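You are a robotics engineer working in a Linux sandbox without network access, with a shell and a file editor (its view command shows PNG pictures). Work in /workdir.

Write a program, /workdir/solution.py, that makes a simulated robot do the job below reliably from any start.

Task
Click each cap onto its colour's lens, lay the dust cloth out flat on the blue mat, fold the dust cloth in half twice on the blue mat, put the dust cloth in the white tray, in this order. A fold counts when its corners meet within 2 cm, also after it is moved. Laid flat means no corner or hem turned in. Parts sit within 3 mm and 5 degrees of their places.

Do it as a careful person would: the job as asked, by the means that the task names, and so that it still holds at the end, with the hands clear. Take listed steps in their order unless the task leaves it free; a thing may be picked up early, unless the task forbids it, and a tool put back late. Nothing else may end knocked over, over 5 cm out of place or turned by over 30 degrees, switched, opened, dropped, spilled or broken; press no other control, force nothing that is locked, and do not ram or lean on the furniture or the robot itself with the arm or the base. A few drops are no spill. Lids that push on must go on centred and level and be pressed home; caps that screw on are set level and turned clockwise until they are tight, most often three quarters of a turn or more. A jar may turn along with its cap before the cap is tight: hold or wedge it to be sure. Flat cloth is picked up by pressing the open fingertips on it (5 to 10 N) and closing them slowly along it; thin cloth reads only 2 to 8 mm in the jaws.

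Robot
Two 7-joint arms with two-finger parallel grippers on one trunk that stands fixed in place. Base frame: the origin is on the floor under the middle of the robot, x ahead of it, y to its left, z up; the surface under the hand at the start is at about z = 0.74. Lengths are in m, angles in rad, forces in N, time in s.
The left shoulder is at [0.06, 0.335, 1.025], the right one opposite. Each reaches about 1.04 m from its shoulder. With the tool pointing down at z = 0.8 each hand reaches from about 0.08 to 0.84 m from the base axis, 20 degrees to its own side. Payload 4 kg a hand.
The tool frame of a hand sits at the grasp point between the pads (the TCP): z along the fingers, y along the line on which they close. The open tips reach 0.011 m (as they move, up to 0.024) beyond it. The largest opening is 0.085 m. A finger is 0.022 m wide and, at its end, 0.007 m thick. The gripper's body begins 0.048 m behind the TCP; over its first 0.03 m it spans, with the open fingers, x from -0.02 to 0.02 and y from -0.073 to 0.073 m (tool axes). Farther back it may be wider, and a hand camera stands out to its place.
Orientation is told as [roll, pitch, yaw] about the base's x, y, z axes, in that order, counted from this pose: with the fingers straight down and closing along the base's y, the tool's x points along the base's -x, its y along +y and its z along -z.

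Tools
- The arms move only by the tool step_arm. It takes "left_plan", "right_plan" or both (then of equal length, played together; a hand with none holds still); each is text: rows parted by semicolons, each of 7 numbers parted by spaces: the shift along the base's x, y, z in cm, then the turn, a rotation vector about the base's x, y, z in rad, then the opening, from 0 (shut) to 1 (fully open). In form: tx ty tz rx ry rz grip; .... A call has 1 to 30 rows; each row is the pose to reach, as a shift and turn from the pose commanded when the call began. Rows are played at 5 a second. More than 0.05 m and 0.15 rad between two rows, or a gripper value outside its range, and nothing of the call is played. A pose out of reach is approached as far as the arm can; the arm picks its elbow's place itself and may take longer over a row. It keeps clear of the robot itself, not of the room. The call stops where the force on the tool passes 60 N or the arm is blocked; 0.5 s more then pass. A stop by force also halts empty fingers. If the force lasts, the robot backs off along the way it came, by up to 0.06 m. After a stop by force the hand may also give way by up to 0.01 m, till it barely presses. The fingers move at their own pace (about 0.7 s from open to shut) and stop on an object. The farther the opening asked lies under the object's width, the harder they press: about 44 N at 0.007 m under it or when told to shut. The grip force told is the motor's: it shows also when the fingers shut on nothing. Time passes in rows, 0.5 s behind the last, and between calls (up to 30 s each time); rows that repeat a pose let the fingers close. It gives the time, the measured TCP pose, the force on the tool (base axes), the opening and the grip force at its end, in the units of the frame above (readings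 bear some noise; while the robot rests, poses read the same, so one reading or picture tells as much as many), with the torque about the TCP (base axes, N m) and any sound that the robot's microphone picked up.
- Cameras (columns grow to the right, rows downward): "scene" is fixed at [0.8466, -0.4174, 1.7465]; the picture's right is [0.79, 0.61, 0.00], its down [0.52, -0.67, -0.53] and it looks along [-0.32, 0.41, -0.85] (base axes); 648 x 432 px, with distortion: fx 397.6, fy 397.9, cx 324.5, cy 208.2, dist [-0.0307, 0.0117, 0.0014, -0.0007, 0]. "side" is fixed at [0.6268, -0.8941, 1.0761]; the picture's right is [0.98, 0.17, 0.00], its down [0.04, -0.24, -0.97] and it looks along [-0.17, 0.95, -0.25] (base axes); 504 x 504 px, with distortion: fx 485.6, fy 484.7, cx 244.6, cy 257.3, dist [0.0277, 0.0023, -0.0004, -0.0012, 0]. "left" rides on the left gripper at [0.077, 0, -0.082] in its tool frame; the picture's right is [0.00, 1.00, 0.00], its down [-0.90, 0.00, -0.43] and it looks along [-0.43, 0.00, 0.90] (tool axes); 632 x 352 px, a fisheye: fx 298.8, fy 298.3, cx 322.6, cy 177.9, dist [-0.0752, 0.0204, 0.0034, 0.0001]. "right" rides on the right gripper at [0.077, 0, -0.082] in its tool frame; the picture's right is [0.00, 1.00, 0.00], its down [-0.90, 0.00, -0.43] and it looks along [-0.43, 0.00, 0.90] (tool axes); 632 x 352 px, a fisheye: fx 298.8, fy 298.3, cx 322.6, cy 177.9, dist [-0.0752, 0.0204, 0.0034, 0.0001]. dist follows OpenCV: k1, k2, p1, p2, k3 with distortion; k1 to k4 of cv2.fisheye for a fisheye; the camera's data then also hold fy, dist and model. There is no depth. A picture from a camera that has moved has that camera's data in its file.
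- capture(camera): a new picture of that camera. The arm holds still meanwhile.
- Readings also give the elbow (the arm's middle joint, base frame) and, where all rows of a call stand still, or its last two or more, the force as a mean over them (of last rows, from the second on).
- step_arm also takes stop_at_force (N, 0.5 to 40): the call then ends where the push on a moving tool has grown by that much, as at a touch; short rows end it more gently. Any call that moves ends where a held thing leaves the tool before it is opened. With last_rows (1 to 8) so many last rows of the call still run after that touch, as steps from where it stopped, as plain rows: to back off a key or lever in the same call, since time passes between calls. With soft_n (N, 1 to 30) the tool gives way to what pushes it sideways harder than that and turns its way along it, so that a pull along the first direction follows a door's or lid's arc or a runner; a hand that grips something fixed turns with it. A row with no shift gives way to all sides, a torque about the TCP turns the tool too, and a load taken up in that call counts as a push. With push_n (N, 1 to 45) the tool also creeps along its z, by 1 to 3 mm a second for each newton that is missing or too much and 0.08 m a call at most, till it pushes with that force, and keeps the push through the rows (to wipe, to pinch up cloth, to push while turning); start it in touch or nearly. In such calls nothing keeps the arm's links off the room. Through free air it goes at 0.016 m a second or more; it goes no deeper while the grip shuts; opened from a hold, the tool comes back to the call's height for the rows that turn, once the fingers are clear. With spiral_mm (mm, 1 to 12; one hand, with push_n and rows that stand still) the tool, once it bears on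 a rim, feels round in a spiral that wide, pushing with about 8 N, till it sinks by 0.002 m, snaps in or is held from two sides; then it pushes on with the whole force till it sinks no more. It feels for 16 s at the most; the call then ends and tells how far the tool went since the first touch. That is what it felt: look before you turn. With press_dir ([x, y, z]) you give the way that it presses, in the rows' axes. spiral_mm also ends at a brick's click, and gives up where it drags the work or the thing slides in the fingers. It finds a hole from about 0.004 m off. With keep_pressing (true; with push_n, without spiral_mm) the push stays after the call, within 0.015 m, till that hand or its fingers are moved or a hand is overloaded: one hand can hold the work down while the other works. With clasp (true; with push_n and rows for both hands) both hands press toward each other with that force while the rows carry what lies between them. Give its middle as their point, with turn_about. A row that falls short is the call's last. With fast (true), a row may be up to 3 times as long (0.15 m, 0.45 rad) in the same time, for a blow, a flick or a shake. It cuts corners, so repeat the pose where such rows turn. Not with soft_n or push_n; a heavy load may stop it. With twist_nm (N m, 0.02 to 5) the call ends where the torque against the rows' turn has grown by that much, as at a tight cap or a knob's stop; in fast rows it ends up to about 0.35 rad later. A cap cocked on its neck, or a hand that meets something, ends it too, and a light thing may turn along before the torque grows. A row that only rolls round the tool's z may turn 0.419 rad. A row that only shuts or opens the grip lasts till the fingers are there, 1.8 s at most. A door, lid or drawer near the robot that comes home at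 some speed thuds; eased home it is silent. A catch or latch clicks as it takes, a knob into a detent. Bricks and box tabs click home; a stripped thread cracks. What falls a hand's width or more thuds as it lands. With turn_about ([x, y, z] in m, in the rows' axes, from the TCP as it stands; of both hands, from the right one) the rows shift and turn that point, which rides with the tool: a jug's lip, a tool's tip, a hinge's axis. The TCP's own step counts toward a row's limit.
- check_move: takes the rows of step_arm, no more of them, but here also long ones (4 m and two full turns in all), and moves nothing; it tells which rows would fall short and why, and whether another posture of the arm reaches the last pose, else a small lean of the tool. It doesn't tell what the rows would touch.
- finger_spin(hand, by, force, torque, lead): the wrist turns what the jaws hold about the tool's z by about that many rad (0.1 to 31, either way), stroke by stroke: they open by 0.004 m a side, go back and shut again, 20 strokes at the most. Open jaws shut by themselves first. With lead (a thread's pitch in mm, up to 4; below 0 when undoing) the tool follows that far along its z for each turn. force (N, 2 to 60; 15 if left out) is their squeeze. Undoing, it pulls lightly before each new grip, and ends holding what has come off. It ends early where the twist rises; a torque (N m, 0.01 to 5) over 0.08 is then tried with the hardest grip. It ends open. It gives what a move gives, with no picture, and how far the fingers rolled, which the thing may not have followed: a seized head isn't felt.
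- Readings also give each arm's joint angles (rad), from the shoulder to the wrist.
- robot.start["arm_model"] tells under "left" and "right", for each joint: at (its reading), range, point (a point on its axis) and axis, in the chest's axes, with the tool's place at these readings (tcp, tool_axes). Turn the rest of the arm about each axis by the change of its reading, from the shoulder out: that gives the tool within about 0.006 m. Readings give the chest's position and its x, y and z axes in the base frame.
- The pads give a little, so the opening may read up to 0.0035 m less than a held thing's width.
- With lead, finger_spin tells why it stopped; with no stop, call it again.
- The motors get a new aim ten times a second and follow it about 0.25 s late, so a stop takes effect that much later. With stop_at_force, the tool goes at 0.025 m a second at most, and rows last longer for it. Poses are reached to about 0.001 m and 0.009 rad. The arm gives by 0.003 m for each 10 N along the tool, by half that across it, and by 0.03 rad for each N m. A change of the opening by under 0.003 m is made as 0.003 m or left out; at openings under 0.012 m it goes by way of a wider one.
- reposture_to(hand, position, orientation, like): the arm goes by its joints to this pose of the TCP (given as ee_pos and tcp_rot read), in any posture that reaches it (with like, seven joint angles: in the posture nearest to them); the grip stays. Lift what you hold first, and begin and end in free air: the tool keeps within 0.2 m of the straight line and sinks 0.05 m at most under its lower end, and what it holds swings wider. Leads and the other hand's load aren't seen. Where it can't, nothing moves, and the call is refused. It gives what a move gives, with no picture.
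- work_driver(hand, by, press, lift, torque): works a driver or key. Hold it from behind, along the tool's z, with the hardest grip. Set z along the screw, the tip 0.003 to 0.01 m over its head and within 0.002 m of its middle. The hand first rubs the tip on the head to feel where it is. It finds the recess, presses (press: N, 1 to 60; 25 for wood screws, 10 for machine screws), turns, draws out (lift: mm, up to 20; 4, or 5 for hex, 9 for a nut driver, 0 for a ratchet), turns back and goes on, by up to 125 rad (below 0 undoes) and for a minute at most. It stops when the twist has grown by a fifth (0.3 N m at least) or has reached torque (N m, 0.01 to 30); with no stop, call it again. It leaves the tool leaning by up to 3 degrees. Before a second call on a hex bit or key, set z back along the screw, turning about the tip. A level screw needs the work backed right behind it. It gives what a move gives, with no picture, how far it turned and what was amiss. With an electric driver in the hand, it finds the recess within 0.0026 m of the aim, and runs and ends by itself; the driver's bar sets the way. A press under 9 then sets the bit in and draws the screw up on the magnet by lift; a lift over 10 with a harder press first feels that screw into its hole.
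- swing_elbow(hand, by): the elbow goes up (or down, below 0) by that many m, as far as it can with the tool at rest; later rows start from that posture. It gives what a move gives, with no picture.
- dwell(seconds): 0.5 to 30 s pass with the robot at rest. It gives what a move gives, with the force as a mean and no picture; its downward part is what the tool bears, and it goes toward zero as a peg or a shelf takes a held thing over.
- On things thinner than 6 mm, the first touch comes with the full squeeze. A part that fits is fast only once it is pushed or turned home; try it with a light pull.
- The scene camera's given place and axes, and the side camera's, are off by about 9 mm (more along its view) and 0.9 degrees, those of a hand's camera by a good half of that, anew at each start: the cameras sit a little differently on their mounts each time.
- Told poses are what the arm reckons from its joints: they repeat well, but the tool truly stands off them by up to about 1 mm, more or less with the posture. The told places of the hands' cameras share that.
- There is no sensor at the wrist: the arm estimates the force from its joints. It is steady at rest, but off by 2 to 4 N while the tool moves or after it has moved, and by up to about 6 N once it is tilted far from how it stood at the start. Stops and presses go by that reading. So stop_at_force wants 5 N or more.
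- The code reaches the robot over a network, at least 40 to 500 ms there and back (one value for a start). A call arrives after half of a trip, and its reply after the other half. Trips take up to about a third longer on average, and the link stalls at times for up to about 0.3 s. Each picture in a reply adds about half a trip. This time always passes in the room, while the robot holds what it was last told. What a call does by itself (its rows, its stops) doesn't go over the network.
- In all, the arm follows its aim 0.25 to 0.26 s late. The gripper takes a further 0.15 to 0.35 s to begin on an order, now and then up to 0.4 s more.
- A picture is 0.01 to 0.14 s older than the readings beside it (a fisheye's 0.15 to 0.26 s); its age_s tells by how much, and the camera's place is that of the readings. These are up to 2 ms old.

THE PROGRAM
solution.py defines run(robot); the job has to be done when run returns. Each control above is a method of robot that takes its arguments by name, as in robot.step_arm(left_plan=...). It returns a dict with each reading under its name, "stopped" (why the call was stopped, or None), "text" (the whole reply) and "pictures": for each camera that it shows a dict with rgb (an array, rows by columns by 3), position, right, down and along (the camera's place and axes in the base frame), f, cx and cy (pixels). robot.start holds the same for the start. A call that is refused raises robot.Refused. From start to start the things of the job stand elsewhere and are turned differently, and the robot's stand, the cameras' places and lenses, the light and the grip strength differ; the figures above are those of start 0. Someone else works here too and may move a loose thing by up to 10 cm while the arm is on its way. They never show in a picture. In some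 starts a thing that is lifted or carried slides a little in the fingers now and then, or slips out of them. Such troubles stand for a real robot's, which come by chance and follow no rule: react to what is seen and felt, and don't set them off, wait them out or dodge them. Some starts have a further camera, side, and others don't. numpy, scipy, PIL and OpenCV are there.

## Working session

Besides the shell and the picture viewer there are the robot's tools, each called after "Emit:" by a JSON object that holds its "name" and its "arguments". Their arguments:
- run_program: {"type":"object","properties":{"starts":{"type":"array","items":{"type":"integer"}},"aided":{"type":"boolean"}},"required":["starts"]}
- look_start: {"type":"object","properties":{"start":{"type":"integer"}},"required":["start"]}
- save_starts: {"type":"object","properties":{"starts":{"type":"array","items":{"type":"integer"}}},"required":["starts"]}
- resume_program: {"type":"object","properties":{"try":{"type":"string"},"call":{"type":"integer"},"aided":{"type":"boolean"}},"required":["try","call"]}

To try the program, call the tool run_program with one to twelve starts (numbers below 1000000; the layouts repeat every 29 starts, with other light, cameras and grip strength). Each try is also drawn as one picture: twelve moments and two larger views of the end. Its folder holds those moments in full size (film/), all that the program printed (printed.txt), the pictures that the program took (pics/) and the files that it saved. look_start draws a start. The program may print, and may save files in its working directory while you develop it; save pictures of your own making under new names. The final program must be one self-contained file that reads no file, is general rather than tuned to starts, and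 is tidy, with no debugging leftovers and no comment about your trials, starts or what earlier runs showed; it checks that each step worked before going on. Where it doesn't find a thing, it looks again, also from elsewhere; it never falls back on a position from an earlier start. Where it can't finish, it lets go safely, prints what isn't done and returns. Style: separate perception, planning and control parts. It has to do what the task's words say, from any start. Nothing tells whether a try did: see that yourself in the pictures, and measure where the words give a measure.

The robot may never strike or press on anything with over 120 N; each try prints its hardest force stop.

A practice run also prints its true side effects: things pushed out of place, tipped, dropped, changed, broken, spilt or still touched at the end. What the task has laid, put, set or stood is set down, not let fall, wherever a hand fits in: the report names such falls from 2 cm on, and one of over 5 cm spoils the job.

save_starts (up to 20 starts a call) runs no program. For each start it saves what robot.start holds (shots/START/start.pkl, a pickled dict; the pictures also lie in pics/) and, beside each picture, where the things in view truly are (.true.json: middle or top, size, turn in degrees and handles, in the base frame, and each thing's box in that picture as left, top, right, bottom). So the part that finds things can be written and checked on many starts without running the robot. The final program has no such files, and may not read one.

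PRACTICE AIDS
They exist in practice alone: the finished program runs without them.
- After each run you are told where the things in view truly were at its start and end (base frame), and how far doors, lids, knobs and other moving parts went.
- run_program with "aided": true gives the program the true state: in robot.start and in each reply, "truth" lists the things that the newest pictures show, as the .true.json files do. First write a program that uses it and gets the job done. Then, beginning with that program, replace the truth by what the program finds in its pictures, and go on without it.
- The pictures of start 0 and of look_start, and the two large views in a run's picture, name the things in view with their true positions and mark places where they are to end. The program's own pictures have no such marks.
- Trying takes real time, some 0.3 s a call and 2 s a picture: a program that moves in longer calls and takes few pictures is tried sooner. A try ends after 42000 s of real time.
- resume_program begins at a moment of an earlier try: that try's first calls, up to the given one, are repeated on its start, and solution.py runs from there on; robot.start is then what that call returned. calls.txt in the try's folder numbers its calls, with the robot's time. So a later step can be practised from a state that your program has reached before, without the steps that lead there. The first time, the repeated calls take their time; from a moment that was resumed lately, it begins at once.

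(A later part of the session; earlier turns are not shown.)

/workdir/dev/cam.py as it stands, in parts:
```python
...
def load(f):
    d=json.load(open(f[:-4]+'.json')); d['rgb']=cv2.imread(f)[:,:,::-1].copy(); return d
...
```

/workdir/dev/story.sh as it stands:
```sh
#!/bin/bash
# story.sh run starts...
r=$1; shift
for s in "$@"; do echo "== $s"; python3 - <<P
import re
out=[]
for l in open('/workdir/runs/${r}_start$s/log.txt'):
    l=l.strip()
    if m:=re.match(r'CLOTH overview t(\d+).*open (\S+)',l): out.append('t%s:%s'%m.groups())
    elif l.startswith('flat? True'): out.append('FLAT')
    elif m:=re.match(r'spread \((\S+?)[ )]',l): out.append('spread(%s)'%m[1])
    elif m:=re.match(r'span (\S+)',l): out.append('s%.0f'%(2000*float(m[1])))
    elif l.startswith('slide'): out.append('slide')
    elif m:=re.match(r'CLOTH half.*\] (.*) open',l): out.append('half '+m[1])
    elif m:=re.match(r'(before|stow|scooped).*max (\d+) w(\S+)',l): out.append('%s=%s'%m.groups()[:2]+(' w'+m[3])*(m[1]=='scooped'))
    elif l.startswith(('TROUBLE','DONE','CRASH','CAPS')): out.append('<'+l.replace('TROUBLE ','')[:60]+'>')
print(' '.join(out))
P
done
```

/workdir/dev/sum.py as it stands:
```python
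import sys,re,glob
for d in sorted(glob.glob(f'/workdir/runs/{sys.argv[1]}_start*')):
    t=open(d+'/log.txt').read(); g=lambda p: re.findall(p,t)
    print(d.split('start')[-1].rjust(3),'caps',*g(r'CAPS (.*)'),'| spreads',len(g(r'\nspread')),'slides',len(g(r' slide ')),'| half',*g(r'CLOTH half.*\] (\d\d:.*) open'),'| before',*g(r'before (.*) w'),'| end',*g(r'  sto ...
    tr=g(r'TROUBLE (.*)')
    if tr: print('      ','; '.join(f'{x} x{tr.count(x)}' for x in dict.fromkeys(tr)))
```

Emit:
{"name": "run_program", "arguments": {"starts": [41,48,61,72,89,95,104,111,122,137,143,154], "aided": true}}

```text
start 41: the program ran to its end; ended at 484 s after 251 calls; force stops 0; side effects: none; picture: runs/162_start41/film.png
truly, at the start (base frame, m): purple lens cap middle [0.64, -0.492, 0.746], turned 77.0 degrees; red lens cap middle [0.678, -0.404, 0.746], turned 83.0 degrees; yellow lens cap middle [0.484, -0.451, 0.746], turned 12.0 degrees; green lens cap middle [0.744, -0.415, 0.746], turned -23.0 degrees; blue lens cap middle [0.585, -0.412, 0.746], turned -113.0 degrees; dust cloth middle [0.727, -0.045, 0.751], its own corners [[0.62, -0.258, 0.743], [0.764, -0.175, 0.743], [0.842, 0.159, 0.762], [0.714, 0.082, 0.743]], 39% lying open; blue mat top [0.675, -0.01, 0.742], turned -90.0 degrees; white tray top [0.64, 0.403, 0.744], turned -91.0 degrees; chamber cover middle [0.58, -0.57, 0.757], turned -90.0 degrees; scrap tray middle [0.72, -0.57, 0.751], turned -90.0 degrees; microscope leaflet middle [0.901, -0.49, 0.873], turned 90.0 degrees
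truly, at the end (base frame, m): purple lens cap middle [0.503, -0.32, 0.776], turned 124.0 degrees; red lens cap middle [0.555, -0.32, 0.782], turned 49.0 degrees; yellow lens cap middle [0.611, -0.32, 0.79], turned 17.0 degrees; green lens cap middle [0.67, -0.32, 0.778], turned 7.0 degrees; blue lens cap middle [0.733, -0.32, 0.786], turned -79.0 degrees; dust cloth middle [0.632, 0.401, 0.749], its own corners [[0.534, 0.472, 0.746], [0.533, 0.468, 0.748], [0.535, 0.463, 0.751], [0.539, 0.469, 0.745]], 27% lying open; blue mat top [0.675, -0.01, 0.742], turned -90.0 degrees; white tray top [0.64, 0.403, 0.744], turned -91.0 degrees; white tray middle [0.64, 0.403, 0.755], turned -91.0 degrees; chamber cover middle [0.58, -0.57, 0.757], turned -90.0 degrees; scrap tray middle [0.72, -0.57, 0.751], turned -90.0 degrees
Done: the lenses are capped and the folded cloth is in the tray.

start 48: the program ran to its end; ended at 905 s after 452 calls; force stops 0; side effects: none; picture: runs/162_start48/film.png
truly, at the start (base frame, m): purple lens cap middle [0.697, -0.362, 0.746], turned -93.0 degrees; red lens cap middle [0.475, -0.321, 0.746], turned 180.0 degrees; yellow lens cap middle [0.464, -0.442, 0.746], turned -165.0 degrees; green lens cap middle [0.627, -0.381, 0.746], turned 180.0 degrees; blue lens cap middle [0.546, -0.368, 0.746], turned -74.0 degrees; dust cloth middle [0.65, 0.018, 0.751], its own corners [[0.575, -0.207, 0.743], [0.704, -0.106, 0.743], [0.732, 0.238, 0.761], [0.619, 0.142, 0.743]], 38% lying open; blue mat top [0.675, 0.04, 0.742], turned -90.0 degrees; white tray top [0.661, 0.414, 0.744], turned -90.0 degrees; chamber cover middle [0.58, -0.52, 0.757], turned -90.0 degrees; scrap tray middle [0.72, -0.52, 0.751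], turned -90.0 degrees
truly, at the end (base frame, m): purple lens cap middle [0.503, -0.27, 0.776], turned -83.0 degrees; red lens cap middle [0.555, -0.27, 0.782], turned -146.0 degrees; yellow lens cap middle [0.611, -0.27, 0.79], turned -178.0 degrees; green lens cap middle [0.67, -0.27, 0.778], turned 173.0 degrees; blue lens cap middle [0.733, -0.27, 0.786], turned 16.0 degrees; dust cloth middle [0.854, -0.023, 0.753], its own corners [[0.907, -0.159, 0.748], [0.723, -0.094, 0.743], [0.857, 0.113, 0.758], [0.885, -0.139, 0.77]], 37% lying open; blue mat top [0.675, 0.04, 0.742], turned -90.0 degrees; white tray top [0.661, 0.414, 0.744], turned -90.0 degrees; chamber cover middle [0.58, -0.52, 0.757], turned -90.0 degrees; white tray middle [0.661, 0.414, 0.755], turned -90.0 degrees; scrap tray middle [0.72, -0.52, 0.751], turned -90.0 degrees
purple cap: it was not between the fingers
cloth: it does not lie flat
cloth: a corner is not where it was
cloth: a corner is not where it was
cloth: no part of the cloth is in reach
Not done: folding the cloth, putting the cloth in the tray.

start 61: the program ran to its end; ended at 501 s after 251 calls; force stops 0; side effects: none; picture: runs/162_start61/film.png
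truly, at the start (base frame, m): purple lens cap middle [0.68, -0.404, 0.746], turned -147.0 degrees; red lens cap middle [0.59, -0.352, 0.746], turned 109.0 degrees; yellow lens cap middle [0.658, -0.336, 0.746], turned -20.0 degrees; green lens cap middle [0.749, -0.363, 0.746], turned -108.0 degrees; blue lens cap middle [0.487, -0.395, 0.746], turned -19.0 degrees; dust cloth middle [0.631, 0.083, 0.751], its own corners [[0.51, -0.122, 0.743], [0.657, -0.049, 0.743], [0.758, 0.28, 0.761], [0.627, 0.211, 0.743]], 38% lying open; blue mat top [0.675, 0.04, 0.742], turned -90.0 degrees; white tray top [0.673, 0.436, 0.744], turned -91.0 degrees; chamber cover middle [0.58, -0.52, 0.757], turned -90.0 degrees
truly, at the end (base frame, m): purple lens cap middle [0.503, -0.27, 0.776], turned -94.0 degrees; red lens cap middle [0.555, -0.27, 0.782], turned 91.0 degrees; yellow lens cap middle [0.611, -0.27, 0.79], turned -8.0 degrees; green lens cap middle [0.67, -0.27, 0.778], turned -113.0 degrees; blue lens cap middle [0.733, -0.27, 0.786], turned 79.0 degrees; dust cloth middle [0.668, 0.43, 0.748], its own corners [[0.567, 0.498, 0.746], [0.57, 0.497, 0.748], [0.569, 0.489, 0.753], [0.575, 0.496, 0.745]], 27% lying open; blue mat top [0.675, 0.04, 0.742], turned -90.0 degrees; white tray top [0.673, 0.436, 0.744], turned -91.0 degrees; chamber cover middle [0.58, -0.52, 0.757], turned -90.0 degrees; white tray middle [0.673, 0.436, 0.755], turned -91.0 degrees; scrap tray middle [0.72, -0.52, 0.751], turned -90.0 degrees
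Done: the lenses are capped and the folded cloth is in the tray.

start 72: the program ran to its end; ended at 572 s after 274 calls; force stops 0; side effects: none; picture: runs/162_start72/film.png
truly, at the start (base frame, m): purple lens cap middle [0.658, -0.553, 0.746], turned -27.0 degrees; red lens cap middle [0.624, -0.489, 0.746], turned -94.0 degrees; yellow lens cap middle [0.485, -0.549, 0.746], turned 66.0 degrees; green lens cap middle [0.723, -0.531, 0.746], turned 39.0 degrees; blue lens cap middle [0.567, -0.509, 0.746], turned -86.0 degrees; dust cloth middle [0.622, -0.125, 0.751], its own corners [[0.536, -0.346, 0.743], [0.671, -0.251, 0.743], [0.716, 0.092, 0.761], [0.597, 0.001, 0.743]], 39% lying open; blue mat top [0.675, -0.11, 0.742], turned -90.0 degrees; white tray top [0.654, 0.273, 0.744], turned -86.0 degrees; chamber cover middle [0.58, -0.67, 0.757], turned -90.0 degrees; scrap tray middle [0.72, -0.67, 0.751], turned -90.0 degrees
truly, at the end (base frame, m): purple lens cap middle [0.503, -0.42, 0.776], turned -34.0 degrees; red lens cap middle [0.555, -0.42, 0.782], turned -89.0 degrees; yellow lens cap middle [0.611, -0.42, 0.79], turned 65.0 degrees; green lens cap middle [0.67, -0.42, 0.778], turned 1.0 degrees; blue lens cap middle [0.733, -0.42, 0.786], turned 12.0 degrees; dust cloth middle [0.648, 0.274, 0.75], its own corners [[0.542, 0.326, 0.746], [0.542, 0.326, 0.748], [0.542, 0.319, 0.75], [0.547, 0.326, 0.745]], 27% lying open; blue mat top [0.675, -0.11, 0.742], turned -90.0 degrees; white tray top [0.654, 0.273, 0.744], turned -86.0 degrees; white tray middle [0.654, 0.273, 0.755], turned -86.0 degrees; chamber cover middle [0.58, -0.67, 0.757], turned -90.0 degrees; scrap tray middle [0.72, -0.67, 0.751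], turned -90.0 degrees
purple cap: it was not between the fingers
red cap: it has slid in the fingers
Done: the lenses are capped and the folded cloth is in the tray.

start 89: the program ran to its end; ended at 469 s after 230 calls; force stops 0; side effects: none; picture: runs/162_start89/film.png
truly, at the start (base frame, m): purple lens cap middle [0.605, -0.489, 0.746], turned 126.0 degrees; red lens cap middle [0.674, -0.447, 0.746], turned -110.0 degrees; yellow lens cap middle [0.461, -0.474, 0.746], turned 21.0 degrees; green lens cap middle [0.743, -0.454, 0.746], turned -83.0 degrees; blue lens cap middle [0.536, -0.446, 0.746], turned -97.0 degrees; dust cloth middle [0.643, -0.078, 0.751], its own corners [[0.497, -0.265, 0.743], [0.652, -0.212, 0.743], [0.798, 0.099, 0.763], [0.656, 0.049, 0.743]], 39% lying open; blue mat top [0.675, -0.06, 0.742], turned -90.0 degrees; white tray top [0.658, 0.339, 0.744], turned -93.0 degrees; chamber cover middle [0.58, -0.62, 0.757], turned -90.0 degrees
truly, at the end (base frame, m): purple lens cap middle [0.503, -0.37, 0.776], turned 149.0 degrees; red lens cap middle [0.555, -0.37, 0.782], turned -128.0 degrees; yellow lens cap middle [0.611, -0.37, 0.79], turned 26.0 degrees; green lens cap middle [0.67, -0.37, 0.778], turned -60.0 degrees; blue lens cap middle [0.733, -0.37, 0.786], turned -142.0 degrees; dust cloth middle [0.651, 0.338, 0.748], its own corners [[0.558, 0.412, 0.745], [0.555, 0.41, 0.746], [0.557, 0.404, 0.752], [0.564, 0.414, 0.745]], 27% lying open; blue mat top [0.675, -0.06, 0.742], turned -90.0 degrees; white tray top [0.658, 0.339, 0.744], turned -93.0 degrees; white tray middle [0.658, 0.339, 0.755], turned -93.0 degrees; chamber cover middle [0.58, -0.62, 0.757], turned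 -90.0 degrees; scrap tray middle [0.72, -0.62, 0.751], turned -90.0 degrees
Done: the lenses are capped and the folded cloth is in the tray.

start 95: the program ran to its end; ended at 777 s after 392 calls; force stops 0; side effects: none; picture: runs/162_start95/film.png
truly, at the start (base frame, m): purple lens cap middle [0.692, -0.31, 0.746], turned 9.0 degrees; red lens cap middle [0.477, -0.403, 0.746], turned -41.0 degrees; yellow lens cap middle [0.51, -0.294, 0.746], turned -5.0 degrees; green lens cap middle [0.762, -0.327, 0.746], turned 72.0 degrees; blue lens cap middle [0.573, -0.312, 0.746], turned -97.0 degrees; dust cloth middle [0.673, 0.112, 0.751], its own corners [[0.528, -0.075, 0.743], [0.683, -0.023, 0.743], [0.826, 0.291, 0.76], [0.685, 0.24, 0.743]], 39% lying open; blue mat top [0.675, 0.09, 0.742], turned -90.0 degrees; white tray top [0.592, 0.49, 0.744], turned -88.0 degrees
truly, at the end (base frame, m): purple lens cap middle [0.503, -0.22, 0.776], turned 8.0 degrees; red lens cap middle [0.555, -0.22, 0.782], turned -58.0 degrees; yellow lens cap middle [0.611, -0.22, 0.79], turned -70.0 degrees; green lens cap middle [0.751, -0.301, 0.746], turned 43.0 degrees; blue lens cap middle [0.733, -0.22, 0.786], turned -98.0 degrees; dust cloth middle [0.58, 0.49, 0.751], its own corners [[0.476, 0.548, 0.745], [0.471, 0.547, 0.749], [0.472, 0.539, 0.751], [0.487, 0.545, 0.745]], 27% lying open; blue mat top [0.675, 0.09, 0.742], turned -90.0 degrees; white tray top [0.592, 0.49, 0.744], turned -88.0 degrees; chamber cover middle [0.58, -0.47, 0.757], turned -90.0 degrees; white tray middle [0.592, 0.49, 0.755], turned -88.0 degrees; scrap tray middle [0.72, -0.47, 0.751], turned -90.0 degrees
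green cap: it was not between the fingers
green cap: it is not on its lens
green cap: it is not on its lens
green cap: it is not on its lens
green cap: it was not between the fingers
green cap: it is not on its lens
green cap: it was not between the fingers
green cap: it is not on its lens
Not done: the green cap.

start 104: the program ran to its end; ended at 458 s after 266 calls; force stops 0; side effects: none; picture: runs/162_start104/film.png
truly, at the start (base frame, m): purple lens cap middle [0.741, -0.307, 0.746], turned -53.0 degrees; red lens cap middle [0.626, -0.312, 0.746], turned -160.0 degrees; yellow lens cap middle [0.471, -0.359, 0.746], turned -129.0 degrees; green lens cap middle [0.684, -0.345, 0.746], turned -88.0 degrees; blue lens cap middle [0.558, -0.326, 0.746], turned -156.0 degrees; dust cloth middle [0.643, 0.06, 0.751], its own corners [[0.528, -0.148, 0.743], [0.673, -0.072, 0.743], [0.766, 0.26, 0.762], [0.635, 0.188, 0.743]], 38% lying open; blue mat top [0.675, 0.09, 0.742], turned -90.0 degrees; white tray top [0.649, 0.485, 0.744], turned -91.0 degrees; chamber cover middle [0.58, -0.47, 0.757], turned -90.0 degrees; scrap tray middle [0.72, -0.47, 0.751], turned -90.0 degrees
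truly, at the end (base frame, m): purple lens cap middle [0.503, -0.22, 0.776], turned -41.0 degrees; red lens cap middle [0.555, -0.22, 0.782], turned -177.0 degrees; yellow lens cap middle [0.611, -0.22, 0.79], turned -137.0 degrees; green lens cap middle [0.67, -0.22, 0.778], turned -107.0 degrees; blue lens cap middle [0.733, -0.22, 0.786], turned -70.0 degrees; dust cloth middle [0.645, 0.486, 0.748], its own corners [[0.542, 0.551, 0.746], [0.547, 0.55, 0.75], [0.548, 0.544, 0.754], [0.549, 0.551, 0.745]], 27% lying open; blue mat top [0.675, 0.09, 0.742], turned -90.0 degrees; white tray top [0.649, 0.485, 0.744], turned -91.0 degrees; chamber cover middle [0.58, -0.47, 0.757], turned -90.0 degrees; white tray middle [0.649, 0.485, 0.755], turned -91.0 degrees; scrap tray middle [0.72, -0.47, 0.751], turned -90.0 degrees
purple cap: it has slid in the fingers
Done: the lenses are capped and the folded cloth is in the tray.

start 111: the program ran to its end; ended at 454 s after 262 calls; force stops 0; side effects: none; picture: runs/162_start111/film.png
truly, at the start (base frame, m): purple lens cap middle [0.737, -0.281, 0.746], turned 178.0 degrees; red lens cap middle [0.675, -0.32, 0.746], turned 43.0 degrees; yellow lens cap middle [0.489, -0.391, 0.746], turned 9.0 degrees; green lens cap middle [0.75, -0.342, 0.746], turned 60.0 degrees; blue lens cap middle [0.565, -0.327, 0.746], turned 80.0 degrees; dust cloth middle [0.715, 0.074, 0.751], its own corners [[0.553, -0.098, 0.743], [0.712, -0.061, 0.743], [0.885, 0.237, 0.761], [0.74, 0.2, 0.743]], 39% lying open; blue mat top [0.675, 0.09, 0.742], turned -90.0 degrees; white tray top [0.649, 0.489, 0.744], turned -89.0 degrees; chamber cover middle [0.58, -0.47, 0.757], turned -90.0 degrees
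truly, at the end (base frame, m): purple lens cap middle [0.503, -0.22, 0.776], turned 165.0 degrees; red lens cap middle [0.555, -0.22, 0.782], turned 37.0 degrees; yellow lens cap middle [0.611, -0.22, 0.79], turned -28.0 degrees; green lens cap middle [0.67, -0.22, 0.778], turned 62.0 degrees; blue lens cap middle [0.733, -0.22, 0.786], turned 114.0 degrees; dust cloth middle [0.643, 0.489, 0.749], its own corners [[0.539, 0.547, 0.746], [0.537, 0.546, 0.749], [0.54, 0.539, 0.751], [0.545, 0.548, 0.745]], 27% lying open; blue mat top [0.675, 0.09, 0.742], turned -90.0 degrees; white tray top [0.649, 0.489, 0.744], turned -89.0 degrees; chamber cover middle [0.58, -0.47, 0.757], turned -90.0 degrees; white tray middle [0.649, 0.489, 0.755], turned -89.0 degrees; scrap tray middle [0.72, -0.47, 0.751], turned -90.0 degrees
yellow cap: it has slid in the fingers
green cap: it was not between the fingers
Done: the lenses are capped and the folded cloth is in the tray.

start 122: the program ran to its end; ended at 433 s after 254 calls; force stops 0; side effects: none; picture: runs/162_start122/film.png
truly, at the start (base frame, m): purple lens cap middle [0.639, -0.476, 0.746], turned -38.0 degrees; red lens cap middle [0.642, -0.535, 0.746], turned 106.0 degrees; yellow lens cap middle [0.476, -0.527, 0.746], turned -172.0 degrees; green lens cap middle [0.753, -0.498, 0.746], turned -91.0 degrees; blue lens cap middle [0.537, -0.498, 0.746], turned -89.0 degrees; dust cloth middle [0.678, -0.07, 0.751], its own corners [[0.54, -0.264, 0.743], [0.694, -0.205, 0.743], [0.821, 0.115, 0.762], [0.683, 0.057, 0.743]], 39% lying open; blue mat top [0.675, -0.11, 0.742], turned -90.0 degrees; white tray top [0.72, 0.288, 0.744], turned -89.0 degrees; chamber cover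 middle [0.58, -0.67, 0.757], turned -90.0 degrees
truly, at the end (base frame, m): purple lens cap middle [0.503, -0.42, 0.776], turned -30.0 degrees; red lens cap middle [0.555, -0.42, 0.782], turned 94.0 degrees; yellow lens cap middle [0.611, -0.42, 0.79], turned -166.0 degrees; green lens cap middle [0.67, -0.42, 0.778], turned -74.0 degrees; blue lens cap middle [0.733, -0.42, 0.786], turned -14.0 degrees; dust cloth middle [0.713, 0.289, 0.749], its own corners [[0.612, 0.355, 0.747], [0.613, 0.355, 0.751], [0.612, 0.347, 0.752], [0.618, 0.351, 0.745]], 27% lying open; blue mat top [0.675, -0.11, 0.742], turned -90.0 degrees; white tray top [0.72, 0.288, 0.744], turned -89.0 degrees; white tray middle [0.72, 0.288, 0.755], turned -89.0 degrees; chamber cover middle [0.58, -0.67, 0.757], turned -90.0 degrees; scrap tray middle [0.72, -0.67, 0.751], turned -90.0 degrees
Done: the lenses are capped and the folded cloth is in the tray.

start 137: the program ran to its end; ended at 445 s after 242 calls; force stops 0; side effects: none; picture: runs/162_start137/film.png
truly, at the start (base frame, m): purple lens cap middle [0.69, -0.371, 0.746], turned 178.0 degrees; red lens cap middle [0.614, -0.418, 0.746], turned 17.0 degrees; yellow lens cap middle [0.455, -0.388, 0.746], turned -31.0 degrees; green lens cap middle [0.677, -0.439, 0.746], turned -78.0 degrees; blue lens cap middle [0.513, -0.452, 0.746], turned -177.0 degrees; dust cloth middle [0.7, -0.01, 0.751], its own corners [[0.552, -0.195, 0.743], [0.706, -0.146, 0.743], [0.856, 0.166, 0.761], [0.714, 0.117, 0.743]], 39% lying open; blue mat top [0.675, -0.01, 0.742], turned -90.0 degrees; white tray top [0.629, 0.379, 0.744], turned -88.0 degrees; chamber cover middle [0.58, -0.57, 0.757],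 turned -90.0 degrees
truly, at the end (base frame, m): purple lens cap middle [0.503, -0.32, 0.776], turned -177.0 degrees; red lens cap middle [0.555, -0.32, 0.782], turned 11.0 degrees; yellow lens cap middle [0.611, -0.32, 0.79], turned -27.0 degrees; green lens cap middle [0.67, -0.32, 0.778], turned -78.0 degrees; blue lens cap middle [0.733, -0.32, 0.786], turned -89.0 degrees; dust cloth middle [0.625, 0.381, 0.75], its own corners [[0.518, 0.434, 0.745], [0.519, 0.434, 0.751], [0.521, 0.43, 0.752], [0.525, 0.439, 0.745]], 27% lying open; blue mat top [0.675, -0.01, 0.742], turned -90.0 degrees; white tray top [0.629, 0.379, 0.744], turned -88.0 degrees; white tray middle [0.629, 0.379, 0.755], turned -88.0 degrees; chamber cover middle [0.58, -0.57, 0.757], turned -90.0 degrees; scrap tray middle [0.72, -0.57, 0.751], turned -90.0 degrees
Done: the lenses are capped and the folded cloth is in the tray.

start 143: the program ran to its end; ended at 462 s after 236 calls; force stops 0; side effects: none; picture: runs/162_start143/film.png
truly, at the start (base frame, m): purple lens cap middle [0.71, -0.295, 0.746], turned 78.0 degrees; red lens cap middle [0.644, -0.343, 0.746], turned -46.0 degrees; yellow lens cap middle [0.477, -0.295, 0.746], turned 17.0 degrees; green lens cap middle [0.766, -0.296, 0.746], turned -117.0 degrees; blue lens cap middle [0.505, -0.397, 0.746], turned -24.0 degrees; dust cloth middle [0.619, 0.116, 0.751], its own corners [[0.493, -0.085, 0.743], [0.639, -0.018, 0.743], [0.752, 0.31, 0.761], [0.619, 0.244, 0.743]], 39% lying open; blue mat top [0.675, 0.09, 0.742], turned -90.0 degrees; white tray top [0.662, 0.487, 0.744], turned -97.0 degrees; chamber cover middle [0.58, -0.47, 0.757], turned -90.0 degrees; scrap tray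 middle [0.72, -0.47, 0.751], turned -90.0 degrees
truly, at the end (base frame, m): purple lens cap middle [0.503, -0.22, 0.776], turned 72.0 degrees; red lens cap middle [0.555, -0.22, 0.782], turned -63.0 degrees; yellow lens cap middle [0.611, -0.22, 0.79], turned 0.0 degrees; green lens cap middle [0.67, -0.22, 0.778], turned -116.0 degrees; blue lens cap middle [0.733, -0.22, 0.786], turned 68.0 degrees; dust cloth middle [0.655, 0.487, 0.749], its own corners [[0.565, 0.567, 0.746], [0.565, 0.566, 0.749], [0.564, 0.559, 0.753], [0.569, 0.563, 0.745]], 27% lying open; blue mat top [0.675, 0.09, 0.742], turned -90.0 degrees; white tray top [0.662, 0.487, 0.744], turned -97.0 degrees; chamber cover middle [0.58, -0.47, 0.757], turned -90.0 degrees; white tray middle [0.662, 0.487, 0.755], turned -97.0 degrees; scrap tray middle [0.72, -0.47, 0.751], turned -90.0 degrees
Done: the lenses are capped and the folded cloth is in the tray.

start 154: the program ran to its end; ended at 577 s after 320 calls; force stops 0; side effects: none; picture: runs/162_start154/film.png
truly, at the start (base frame, m): purple lens cap middle [0.485, -0.581, 0.746], turned -110.0 degrees; red lens cap middle [0.679, -0.479, 0.746], turned 103.0 degrees; yellow lens cap middle [0.658, -0.418, 0.746], turned -49.0 degrees; green lens cap middle [0.75, -0.443, 0.746], turned 30.0 degrees; blue lens cap middle [0.543, -0.479, 0.746], turned -11.0 degrees; dust cloth middle [0.638, -0.034, 0.751], its own corners [[0.515, -0.236, 0.743], [0.662, -0.167, 0.743], [0.77, 0.16, 0.762], [0.636, 0.094, 0.743]], 39% lying open; blue mat top [0.675, -0.06, 0.742], turned -90.0 degrees; white tray top [0.581, 0.329, 0.744], turned -91.0 degrees
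truly, at the end (base frame, m): purple lens cap middle [0.503, -0.37, 0.776], turned -30.0 degrees; red lens cap middle [0.555, -0.37, 0.782], turned 137.0 degrees; yellow lens cap middle [0.611, -0.37, 0.79], turned -16.0 degrees; green lens cap middle [0.75, -0.443, 0.746], turned 30.0 degrees; blue lens cap middle [0.733, -0.37, 0.786], turned 86.0 degrees; dust cloth middle [0.579, 0.331, 0.749], its own corners [[0.477, 0.391, 0.746], [0.476, 0.394, 0.75], [0.478, 0.386, 0.752], [0.482, 0.392, 0.745]], 27% lying open; blue mat top [0.675, -0.06, 0.742], turned -90.0 degrees; white tray top [0.581, 0.329, 0.744], turned -91.0 degrees; white tray middle [0.581, 0.329, 0.755], turned -91.0 degrees; chamber cover middle [0.58, -0.62, 0.757], turned -90.0 degrees; scrap tray middle [0.72, -0.62, 0.751], turned -90.0 degrees
red cap: it did not find its seat
red cap: an arm could not go on
red cap: it did not find its seat
red cap: an arm could not go on
green cap: an arm could not go on
green cap: an arm could not go on
green cap: an arm could not go on
green cap: an arm could not go on
green cap: an arm could not go on
green cap: an arm could not go on
green cap: an arm could not go on
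green cap: an arm could not go on
Not done: the green cap.
```

```bash
cd /workdir; python3 dev/sum.py 162 | cut -c1-230; dev/story.sh 162 48; echo; sed -n '/^green/,/^blue/p' runs/162_start95/log.txt | cut -c1-260 | head -70
```

```text
104 caps () 259.8000 | spreads 1 slides 1 | half 21:4 30:2 | before [4.1 -0.5] [5.4 -3.4] [6.8 1.8] max 10 | end [5.0 -0.9] [6.1 -6.9] [7.0 0.1] max 12 | () 458.0000
       purple it has slid in the fingers x1
111 caps () 231.6000 | spreads 1 slides 1 | half 21:2 30:2 | before [-4.0 0.8] [-1.8 -4.1] [3.0 1.1] max 10 | end [-2.0 -1.0] [0.8 -8.0] [6.0 0.9] max 12 | () 453.4000
       yellow it has slid in the fingers x1; green it was not between the fingers x1
122 caps () 213.1000 | spreads 1 slides 1 | half 21:3 30:7 | before [-2.1 0.9] [-0.9 -2.1] [2.2 -3.9] max 10 | end [1.0 -0.0] [-0.2 -8.0] [5.9 -4.1] max 10 | () 433.3000
137 caps () 236.2000 | spreads 1 slides 1 | half 21:2 30:2 | before [-3.0 -0.4] [-1.6 -3.2] [3.7 2.5] max 12 | end [1.0 -0.0] [2.9 -4.1] [7.2 4.8] max 12 | () 444.6000
143 caps () 236.3000 | spreads 1 slides 1 | half 21:4 30:2 | before [-2.0 0.9] [-0.9 -1.0] [2.1 -1.9] max 9 | end [0.1 -1.0] [0.0 -8.1] [4.5 -3.5] max 11 | () 461.4000
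154 caps (the green cap) 376.4000 | spreads 1 slides 1 | half 21:3 30:2 | before [-3.1 3.9] [-2.0 2.0] [2.0 0.0] max 8 | end [-1.1 3.0] [1.1 -5.0] [5.0 1.1] max 10 | (the green cap) 576.9000
       red it did not find its seat x2; red an arm could not go on x2; green an arm could not go on x8
 41 caps () 236.8000 | spreads 1 slides 2 | half 21:4 30:5 | before [-1.6 -3.2] [-0.4 -5.1] [8.3 -2.0] max 10 | end [-1.0 -4.0] [1.1 -9.0] [5.0 -2.9] max 10 | () 484.0000
 48 caps () 252.0000 | spreads 7 slides 7 | half | before | end | (folding the cloth putting the cloth in the tray) 904.4000
       purple it was not between the fingers x1; it does not lie flat x1; a corner is not where it was x2; no part of the cloth is in reach x1
 61 caps () 250.9000 | spreads 1 slides 2 | half 21:9 30:5 | before [3.8 1.5] [2.1 -0.7] [9.5 -2.7] max 10 | end [3.0 -1.0] [2.1 -9.0] [8.0 -1.9] max 12 | () 500.8000
 72 caps () 327.6000 | spreads 1 slides 1 | half 21:4 30:2 | before [-3.1 0.7] [-4.6 -4.5] [2.1 -0.8] max 9 | end [0.0 0.0] [-0.5 -7.0] [5.0 -0.4] max 10 | () 572.1000
       purple it was not between the fingers x1; red it has slid in the fingers x1
 89 caps () 225.8000 | spreads 1 slides 1 | half 21:7 30:3 | before [-5.1 0.5] [-2.7 -3.3] [6.6 4.6] max 14 | end [-2.9 -2.1] [-0.6 -8.0] [5.9 2.3] max 14 | () 468.6000
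 95 caps (the green cap) 534.1000 | spreads 1 slides 1 | half 21:2 30:2 | before [-4.0 3.0] [-3.0 1.0] [1.0 1.0] max 9 | end [-5.0 -0.9] [-4.2 -8.9] [10.9 -3.3] max 17 | (the green cap) 776.5000
       green it was not between the fingers x3; green it is not on its lens x5
== 48
<purple it was not between the fingers> <CAPS () 252.0000> t260:0.38 spread(2.81) s264 t323:0.99 spread(1.55f) s264 t400:1.00 slide t416:1.00 slide t433:1.00 t464:0.37 spread(4.42f) s266 t534:0.98 slide t549:0.98 slide t565:0.97 spread(1.52f) s265 t630:0.96 slide <it does not lie flat> t662:0.99 slide t677:0.97 slide t693:0.96 t728:0.35 spread(3.42f) <a corner is not where it was> t778:0.34 spread(2.82) <a corner is not where it was> t832:0.33 spread(2.72) s266 t891:0.37 <no part of the cloth is in reach> <DONE (folding the cloth putting the cloth in the tray) 904.4>

green ([669 -220] 0.0225) yaw -2.7 merit -17
  STEP t=152.3 stopped in row 1 (right hand): the force on the tool changed by as much as was asked; the commanded pose now l  r [0.6727, -0.218, 0.7733] F[0.0, -1.8, -0.1] w0.0592
 grasp [669 -220 749] None 529 0.21
TROUBLE green it was not between the fingers
green ([762 -326] 0.0190) yaw -1.0 merit -7
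 grasp [762 -326 740] [762 -326 740] 4309 0.42
 carry yaw -1.1 merit 9 slid [-0.0 1.0 0.0] 4689 0.42 0.0400
 push depth 0.0325 9.1000 (h: [0.0025, 0.0057, -0.0005]) 
 press 0 [-14.4 -1.5 44] [3.8 0.4 -0.7]
 more 0 [-16.5 -2.7 49] [3.9 0.4 -0.7]
 seat 0 bare (False bright 0.88 closed 0.92 0.93 0.89) ([751 -300 746] 0)
TROUBLE green it is not on its lens
green ([752 -298] 0.0197) yaw -0.9 merit 4
 grasp [752 -298 741] [751 -297 741] 4118 0.58
 carry yaw -1.0 merit 9 slid [1.0 -0.7 0.0] 4643 0.67 0.0400
 push depth 0.0325 7.9000 (: [-0.0006, 0.0062, -0.0007]) 
 press 0 [-14.8 -2.8 44] [4.2 0.3 -0.5]
 more 0 [-17.3 -2.9 49] [4.3 0.3 -0.5]
 seat 0 bare (False bright 0.90 closed 0.95 0.93 0.95) ([747 -301 746] 0)
TROUBLE green it is not on its lens
green ([747 -299] 0.0195) yaw -0.9 merit 9
 grasp [747 -299 740] [747 -299 740] 3791 0.54
 carry yaw -1.0 merit 9 slid [-0.9 0.1 0.0] 4580 0.58 0.0396
 push depth 0.0322 6.5000 (touch: [0.0024, 0.0061, 0.0]) 
 press 0 [-16.1 -4.4 44] [3.9 0.4 -0.8]
 more 0 [-18.3 -4.4 48] [4.0 0.4 -0.8]
 seat 0 bare (False bright 0.93 closed 0.94 0.95 0.90) ([751 -300 746] 0)
TROUBLE green it is not on its lens
green ([671 -219] 0.0225) yaw -0.1 merit -16
  STEP t=349.9 stopped in row 1 (right hand): the force on the tool changed by as much as was asked; the commanded pose now l  r [0.6663, -0.2182, 0.773] F[-0.3, -2.1, -0.8] w0.0592
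 grasp [671 -219 749] None 1157 0.12
TROUBLE green it was not between the fingers
green ([752 -299] 0.0191) yaw -0.9 merit 4
 grasp [752 -299 740] [752 -299 740] 4180 0.50
 carry yaw -1.0 merit 9 slid [0.4 1.2 0.0] 4693 0.67 0.0400
 push depth 0.0327 7.7000 (ch: [0.003, 0.0061, -0.0002]) 
 press 0 [-13.9 -2.8 44] [4.2 -1.2 -0.7]
 more 0 [-16.6 -2.9 49] [4.3 -1.2 -0.7]
 seat 0 bare (False bright 0.92 closed 0.94 0.94 0.88) ([752 -299 746] 0)
TROUBLE green it is not on its lens
green ([671 -219] 0.0225) yaw -0.1 merit -16
  STEP t=424.8 stopped in row 1 (right hand): the force on the tool changed by as much as was asked; the commanded pose now l  r [0.666, -0.2177, 0.7731] F[-0.1, -1.3, -0.5] w0.0588
 grasp [671 -219 749] None 1095 0.08
TROUBLE green it was not between the fingers
green ([752 -298] 0.0194) yaw -0.9 merit 3
 grasp [752 -298 740] [752 -297 740] 4096 0.54
 carry yaw -1.0 merit 9 slid [0.9 0.7 0.0] 4588 0.67 0.0400
 push depth 0.0321 9.2000 (touch: [0.0025, 0.0059, 0.0]) 
 press 0 [-17.2 -1.5 45] [3.2 0.1 -0.9]
 more 0 [-19.2 -1.6 48] [3.3 0.1 -0.9]
 seat 0 bare (False bright 0.90 closed 0.95 0.95 0.90) ([751 -301 746] 0)
TROUBLE green it is not on its lens
blue ([572 -312] 0.0218) yaw -0.7 merit -9
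```

```bash
cd /workdir; sed -n '1,/^CAPS/p' runs/162_start154/log.txt | cut -c1-330 | head -60
```

```text
straighten 16.9000 [-2.229, -0.703, -1.267, 1.58, -0.677, 1.752, -2.244]
  STEP t=19.9  (right joints [-2.759, -0.956, -2.044, 1.133, -0.81, 1.484, -1.011]) l [0.57, 0.1354, 0.9394] F[0.7, 0.4, -0.1] w0.0853 | r [0.6408, -0.3504, 0.9193] F[0.1, 0.2, 1.4] w0.0853
  STEP t=24.0  (right joints [-2.88, -0.824, -2.307, 0.96, -0.571, 1.555, 0.391]) l [0.6305, 0.1347, 1.0303] F[0.4, -1.1, -0.7] w0.0853 | r [0.6501, -0.3497, 0.9904] F[-0.4, 0.3, 2.6] w0.0853
  STEP t=28.2  (right joints [-3.023, -0.89, -2.386, 1.077, -0.571, 1.372, 2.126]) l [0.5998, 0.1746, 0.9303] F[0.1, -0.5, 0.0] w0.0853 | r [0.6498, -0.4301, 0.9101] F[-0.2, -0.3, 1.2] w0.0853
  STEP t=32.0  (right joints [-2.944, -0.702, -2.426, 1.148, -0.44, 1.438, 2.896]) l [0.5998, 0.2345, 1.0206] F[1.3, -0.3, -1.1] w0.0853 | r [0.6091, -0.3903, 0.9899] F[0.5, -0.7, 1.2] w0.0853
purple ([486 -583] 0.0136) yaw -2.0 merit 8
  STEP t=41.1  (right joints [-2.979, -0.927, -2.096, 1.616, -0.637, 0.99, 2.093]) r [0.4885, -0.5786, 0.8341] F[0.2, 0.6, 0.5] w0.0412
  STEP t=41.8  (right joints [-2.993, -0.997, -2.143, 1.637, -0.689, 0.915, 2.103]) r [0.4899, -0.5781, 0.7911] F[0.8, -0.1, 2.7] w0.0412
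  STEP t=43.4  (right joints [-3.016, -1.03, -2.18, 1.655, -0.731, 0.864, 2.129]) r [0.4873, -0.5778, 0.7651] F[0.1, 0.8, 1.6] w0.0412
 grasp [486 -583 740] [486 -581 740] 3013 0.96
  STEP t=45.7  (right joints [-3.014, -1.026, -2.182, 1.656, -0.73, 0.86, 2.138]) r [0.488, -0.5774, 0.7657] F[0.4, 1.2, 2.5] w0.0275
  STEP t=47.9  (right joints [-2.976, -0.925, -2.089, 1.611, -0.634, 1.0, 2.101]) r [0.4889, -0.5783, 0.8373] F[0.9, 1.9, 1.6] w0.0275
  STEP t=50.5  (right joints [-2.721, -0.574, -2.494, 2.032, -0.478, 0.457, 3.014]) r [0.4985, -0.3693, 0.8344] F[1.1, 0.7, 1.5] w0.0275
 carry yaw -0.6 merit 9 slid [-2.4 0.5 0.0] 2685 0.79 0.0275
  STEP t=52.4  (right joints [-2.786, -0.623, -2.576, 2.054, -0.534, 0.37, 3.068]) r [0.4995, -0.3706, 0.8067] F[0.6, -0.2, 1.0] w0.0275
  STEP t=57.0 stopped in row 12 (right hand): it sank and bears again, or is held from two sides; the commanded pose is now  (right joints [-2.803, -0.642, -2.613, 2.065, -0.541, 0.332, 3.058]) r [0.4999, -0.3676, 0.7959] F[2.1, 1.8, 2.6] w0.0275
 push depth 0.0079 2.6000 (ch: [0.0002, 0.003, -0.0086]) : it sank and bears again, or is held from tw
  STEP t=58.1  (right joints [-2.812, -0.639, -2.623, 2.07, -0.546, 0.321, 3.065]) r [0.4997, -0.3676, 0.7959] F[1.0, 1.1, 1.8] w0.0409
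  STEP t=58.9  (right joints [-2.726, -0.562, -2.508, 2.039, -0.469, 0.447, 3.004]) r [0.4992, -0.3671, 0.8371] F[0.3, 1.1, 1.1] w0.0409
 seat 1 home ([1.9 -0.3] bright 0.86 closed 0.96 0.97 0.90) ([503 -370 776] 0)
red ([680 -480] 0.0159) yaw -0.8 merit 8
  STEP t=61.7  (right joints [-3.007, -0.92, -2.473, 1.304, -0.508, 0.874, 2.855]) r [0.6776, -0.4768, 0.8338] F[0.4, 0.1, 1.4] w0.0455
  STEP t=62.6  (right joints [-3.005, -0.977, -2.494, 1.351, -0.545, 0.771, 2.876]) r [0.6758, -0.4757, 0.7897] F[-0.6, 1.5, 3.1] w0.0455
  STEP t=64.2  (right joints [-3.019, -1.011, -2.52, 1.361, -0.571, 0.728, 2.894]) r [0.6761, -0.4754, 0.7652] F[-1.2, -0.2, 1.1] w0.0455
 grasp [680 -480 740] [679 -479 740] 3754 0.96
  STEP t=67.2  (right joints [-3.019, -1.016, -2.513, 1.347, -0.567, 0.745, 2.883]) r [0.6761, -0.4753, 0.7657] F[-1.9, -1.2, 2.9] w0.0319
  STEP t=69.3  (right joints [-3.007, -0.909, -2.482, 1.312, -0.494, 0.871, 2.843]) r [0.6759, -0.4753, 0.8367] F[0.6, 2.4, 0.6] w0.0319
  STEP t=71.4  (right joints [-3.056, -0.572, -2.89, 1.895, -0.176, 0.454, 3.061]) r [0.553, -0.3697, 0.8357] F[0.4, -0.2, 3.1] w0.0319
 carry yaw -0.3 merit 9 slid [1.1 -0.1 0.0] 3766 0.96 0.0319
  STEP t=73.4  (right joints [-3.067, -0.613, -2.909, 1.93, -0.195, 0.37, 3.074]) r [0.5504, -0.3685, 0.813] F[-0.1, -0.5, 2.5] w0.0319
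  STEP t=86.0  (right hand out of reach, approached as far as the arm can: row 3, 4, 5, 6, 7, 8, 9, 10, 11, 12 (row 3: joint 1, 7 at its end (1 is at the shoulder); s right joints [-3.067, -0.625, -2.913, 1.934, -0.199, 0.354, 3.074]) r [0.5511, -0.3683, 0.8073] F[0.5, -2.7, 2.6] w0.0319
 push depth 0.0029 2.6000 () 
  STEP t=86.9  (right joints [-3.06, -0.616, -2.902, 1.92, -0.195, 0.386, 3.063]) r [0.5503, -0.3683, 0.8125] F[1.0, 0.9, -0.1] w0.0319
  STEP t=99.5  (right hand out of reach, approached as far as the arm can: row 1, 2, 3, 4, 5, 6, 7, 8, 9, 10, 11, 12 (row 1: joint 1, 7 at its end (1 is at the should right joints [-3.06, -0.616, -2.901, 1.922, -0.195, 0.384, 3.063]) r [0.5503, -0.3685, 0.8125] F[0.9, 0.8, 0.0] w0.0319
 push depth -0.0023 0.0000 () 
TROUBLE red it did not find its seat
  STEP t=100.2  (right joints [-3.06, -0.564, -2.894, 1.906, -0.187, 0.449, 3.068]) r [0.5499, -0.3677, 0.8373] F[0.8, 1.3, 1.6] w0.0319
  STEP t=102.3  (right joints [-3.06, -0.883, -2.592, 1.318, -0.386, 0.833, 2.78]) r [0.6761, -0.4764, 0.8358] F[0.6, 0.7, 3.1] w0.0319
  STEP t=103.4  (right joints [-3.06, -0.955, -2.602, 1.34, -0.415, 0.75, 2.782]) r [0.6766, -0.4767, 0.7902] F[1.3, 0.8, 1.4] w0.0319
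  STEP t=105.1  (right joints [-3.061, -0.995, -2.597, 1.351, -0.475, 0.71, 2.833]) r [0.6778, -0.4761, 0.7658] F[-0.9, 0.2, 7.6] w0.0319
  STEP t=106.9  (right joints [-3.06, -0.995, -2.597, 1.351, -0.473, 0.712, 2.831]) r [0.6777, -0.476, 0.7658] F[-0.5, -0.7, 3.0] w0.0455
  STEP t=108.6  (right joints [-3.039, -0.902, -2.545, 1.311, -0.435, 0.846, 2.812]) r [0.6778, -0.4762, 0.833] F[0.1, 0.3, 1.9] w0.0455
  STEP t=110.3  (right joints [-3.06, -0.918, -2.096, 0.911, -0.759, 1.627, 2.239]) r [0.6445, -0.4787, 0.9801] F[0.1, -0.5, 1.1] w0.0853
  STEP t=112.3  (right joints [-3.061, -0.92, -2.096, 0.906, -0.757, 1.63, 2.238]) r [0.6445, -0.4798, 0.9796] F[0.3, -0.6, 1.7] w0.0853
red ([681 -480] 0.0163) yaw -0.8 merit 9
  STEP t=114.1  (right joints [-2.899, -1.007, -2.208, 1.299, -0.775, 0.979, 3.012]) r [0.6776, -0.4765, 0.8336] F[1.4, -0.3, 2.8] w0.0473
  STEP t=115.6  (right joints [-2.899, -1.061, -2.243, 1.346, -0.826, 0.88, 3.044]) r [0.6772, -0.4761, 0.7898] F[0.3, -0.1, 0.5] w0.0473
  STEP t=117.2  (right joints [-2.915, -1.096, -2.269, 1.344, -0.852, 0.852, 3.058]) r [0.6776, -0.4756, 0.7653] F[0.1, 1.1, 1.9] w0.0473
 grasp [681 -480 740] [681 -479 740] 3781 0.96
  STEP t=119.8  (right joints [-2.915, -1.096, -2.269, 1.344, -0.852, 0.852, 3.058]) r [0.6776, -0.4755, 0.7657] F[0.6, 1.0, 1.8] w0.0319
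  STEP t=122.0  (right joints [-2.896, -1.002, -2.201, 1.302, -0.778, 0.983, 3.016]) r [0.677, -0.476, 0.8375] F[-0.2, 0.1, 1.3] w0.0319
  STEP t=123.6  (right joints [-3.056, -0.569, -2.892, 1.904, -0.173, 0.447, 3.058]) r [0.5503, -0.3692, 0.8357] F[0.9, 1.9, 0.9] w0.0319
 carry yaw -0.3 merit 9 slid [-0.6 0.3 0.0] 3822 0.88 0.0319
  STEP t=126.2  (right joints [-3.065, -0.616, -2.908, 1.925, -0.192, 0.375, 3.068]) r [0.5512, -0.3686, 0.8122] F[0.0, 1.6, 1.4] w0.0319
  STEP t=144.0  (right hand out of reach, approached as far as the arm can: row 4, 5, 6, 7, 8, 9, 10, 11, 12 (row 4: joint 1, 7 at its end (1 is at the shoulder); shor right joints [-3.063, -0.632, -2.911, 1.948, -0.202, 0.323, 3.054]) r [0.5503, -0.3683, 0.8027] F[5.0, 0.4, 10.1] w0.0319
TROUBLE red an arm could not go on
  STEP t=145.5  (right joints [-3.039, -0.571, -2.878, 1.923, -0.182, 0.424, 3.039]) r [0.547, -0.3679, 0.8324] F[1.5, 1.3, 2.1] w0.0319
  STEP t=146.9  (right joints [-3.061, -0.89, -2.597, 1.307, -0.372, 0.84, 2.766]) r [0.6774, -0.4765, 0.8339] F[0.2, -0.3, 1.9] w0.0319
  STEP t=147.8  (right joints [-3.06, -0.953, -2.599, 1.34, -0.428, 0.754, 2.801]) r [0.6773, -0.4768, 0.7915] F[-0.5, 1.5, 0.5] w0.0319
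  STEP t=149.9 stopped in row 1 (right hand): the force on the tool changed by as much as was asked; the commanded pose now l (right joints [-3.072, -0.986, -2.621, 1.36, -0.454, 0.695, 2.819]) r [0.6779, -0.4761, 0.7659] F[-0.4, 0.9, 3.3] w0.0319
```

```bash
cd /workdir; head -8 runs/162_start154/calls.txt | cut -c1-400; grep -l "^straighten" runs/*/log.txt | while read f; do head -1 $f | grep -q straighten && echo $f $(head -1 $f); done; python3 - <<'P'
import pickle,glob
for f in sorted(glob.glob('shots/*/start.pkl'),key=lambda f:int(f.split('/')[1])):
    d=pickle.load(open(f,'rb'))
    for h in ('left','right'):
        j=d[h+'_joint angles']
        if j[1]<0.2 or abs(j[0])>1.3: print(f.split('/')[1],h,j,d[h+'_ee_pos'],d[h+'_tcp_rot'])
print(len(glob.glob('shots/*/start.pkl')))
P
```

```text
1 16.9 s reposture_to
2 19.9 s step_arm
3 20.9 s dwell
4 20.9 s capture
5 21.0 s capture
6 24.0 s step_arm
7 25.1 s dwell
8 25.1 s capture
runs/162_start154/log.txt straighten 16.9000 [-2.229, -0.703, -1.267, 1.58, -0.677, 1.752, -2.244]
25 right [2.014, -0.628, 1.325, 1.593, 0.613, 1.693, 2.482] [0.4172, -0.3494, 1.1025] [0.002, -0.003, -0.004]
40
```

Emit:
{"name": "save_starts", "arguments": {"starts": [154,38,67,96,125,183]}}

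```text
shots/154: start.pkl, pics/000_scene.true.json, pics/000_right.true.json, pics/000_left.true.json, pics/000_side.true.json
shots/38: start.pkl, pics/000_scene.true.json, pics/000_right.true.json, pics/000_left.true.json, pics/000_side.true.json
shots/67: start.pkl, pics/000_scene.true.json, pics/000_right.true.json, pics/000_left.true.json, pics/000_side.true.json
shots/96: start.pkl, pics/000_scene.true.json, pics/000_right.true.json, pics/000_left.true.json, pics/000_side.true.json
shots/125: start.pkl, pics/000_scene.true.json, pics/000_right.true.json, pics/000_left.true.json, pics/000_side.true.json
shots/183: start.pkl, pics/000_scene.true.json, pics/000_right.true.json, pics/000_left.true.json, pics/000_side.true.json
```

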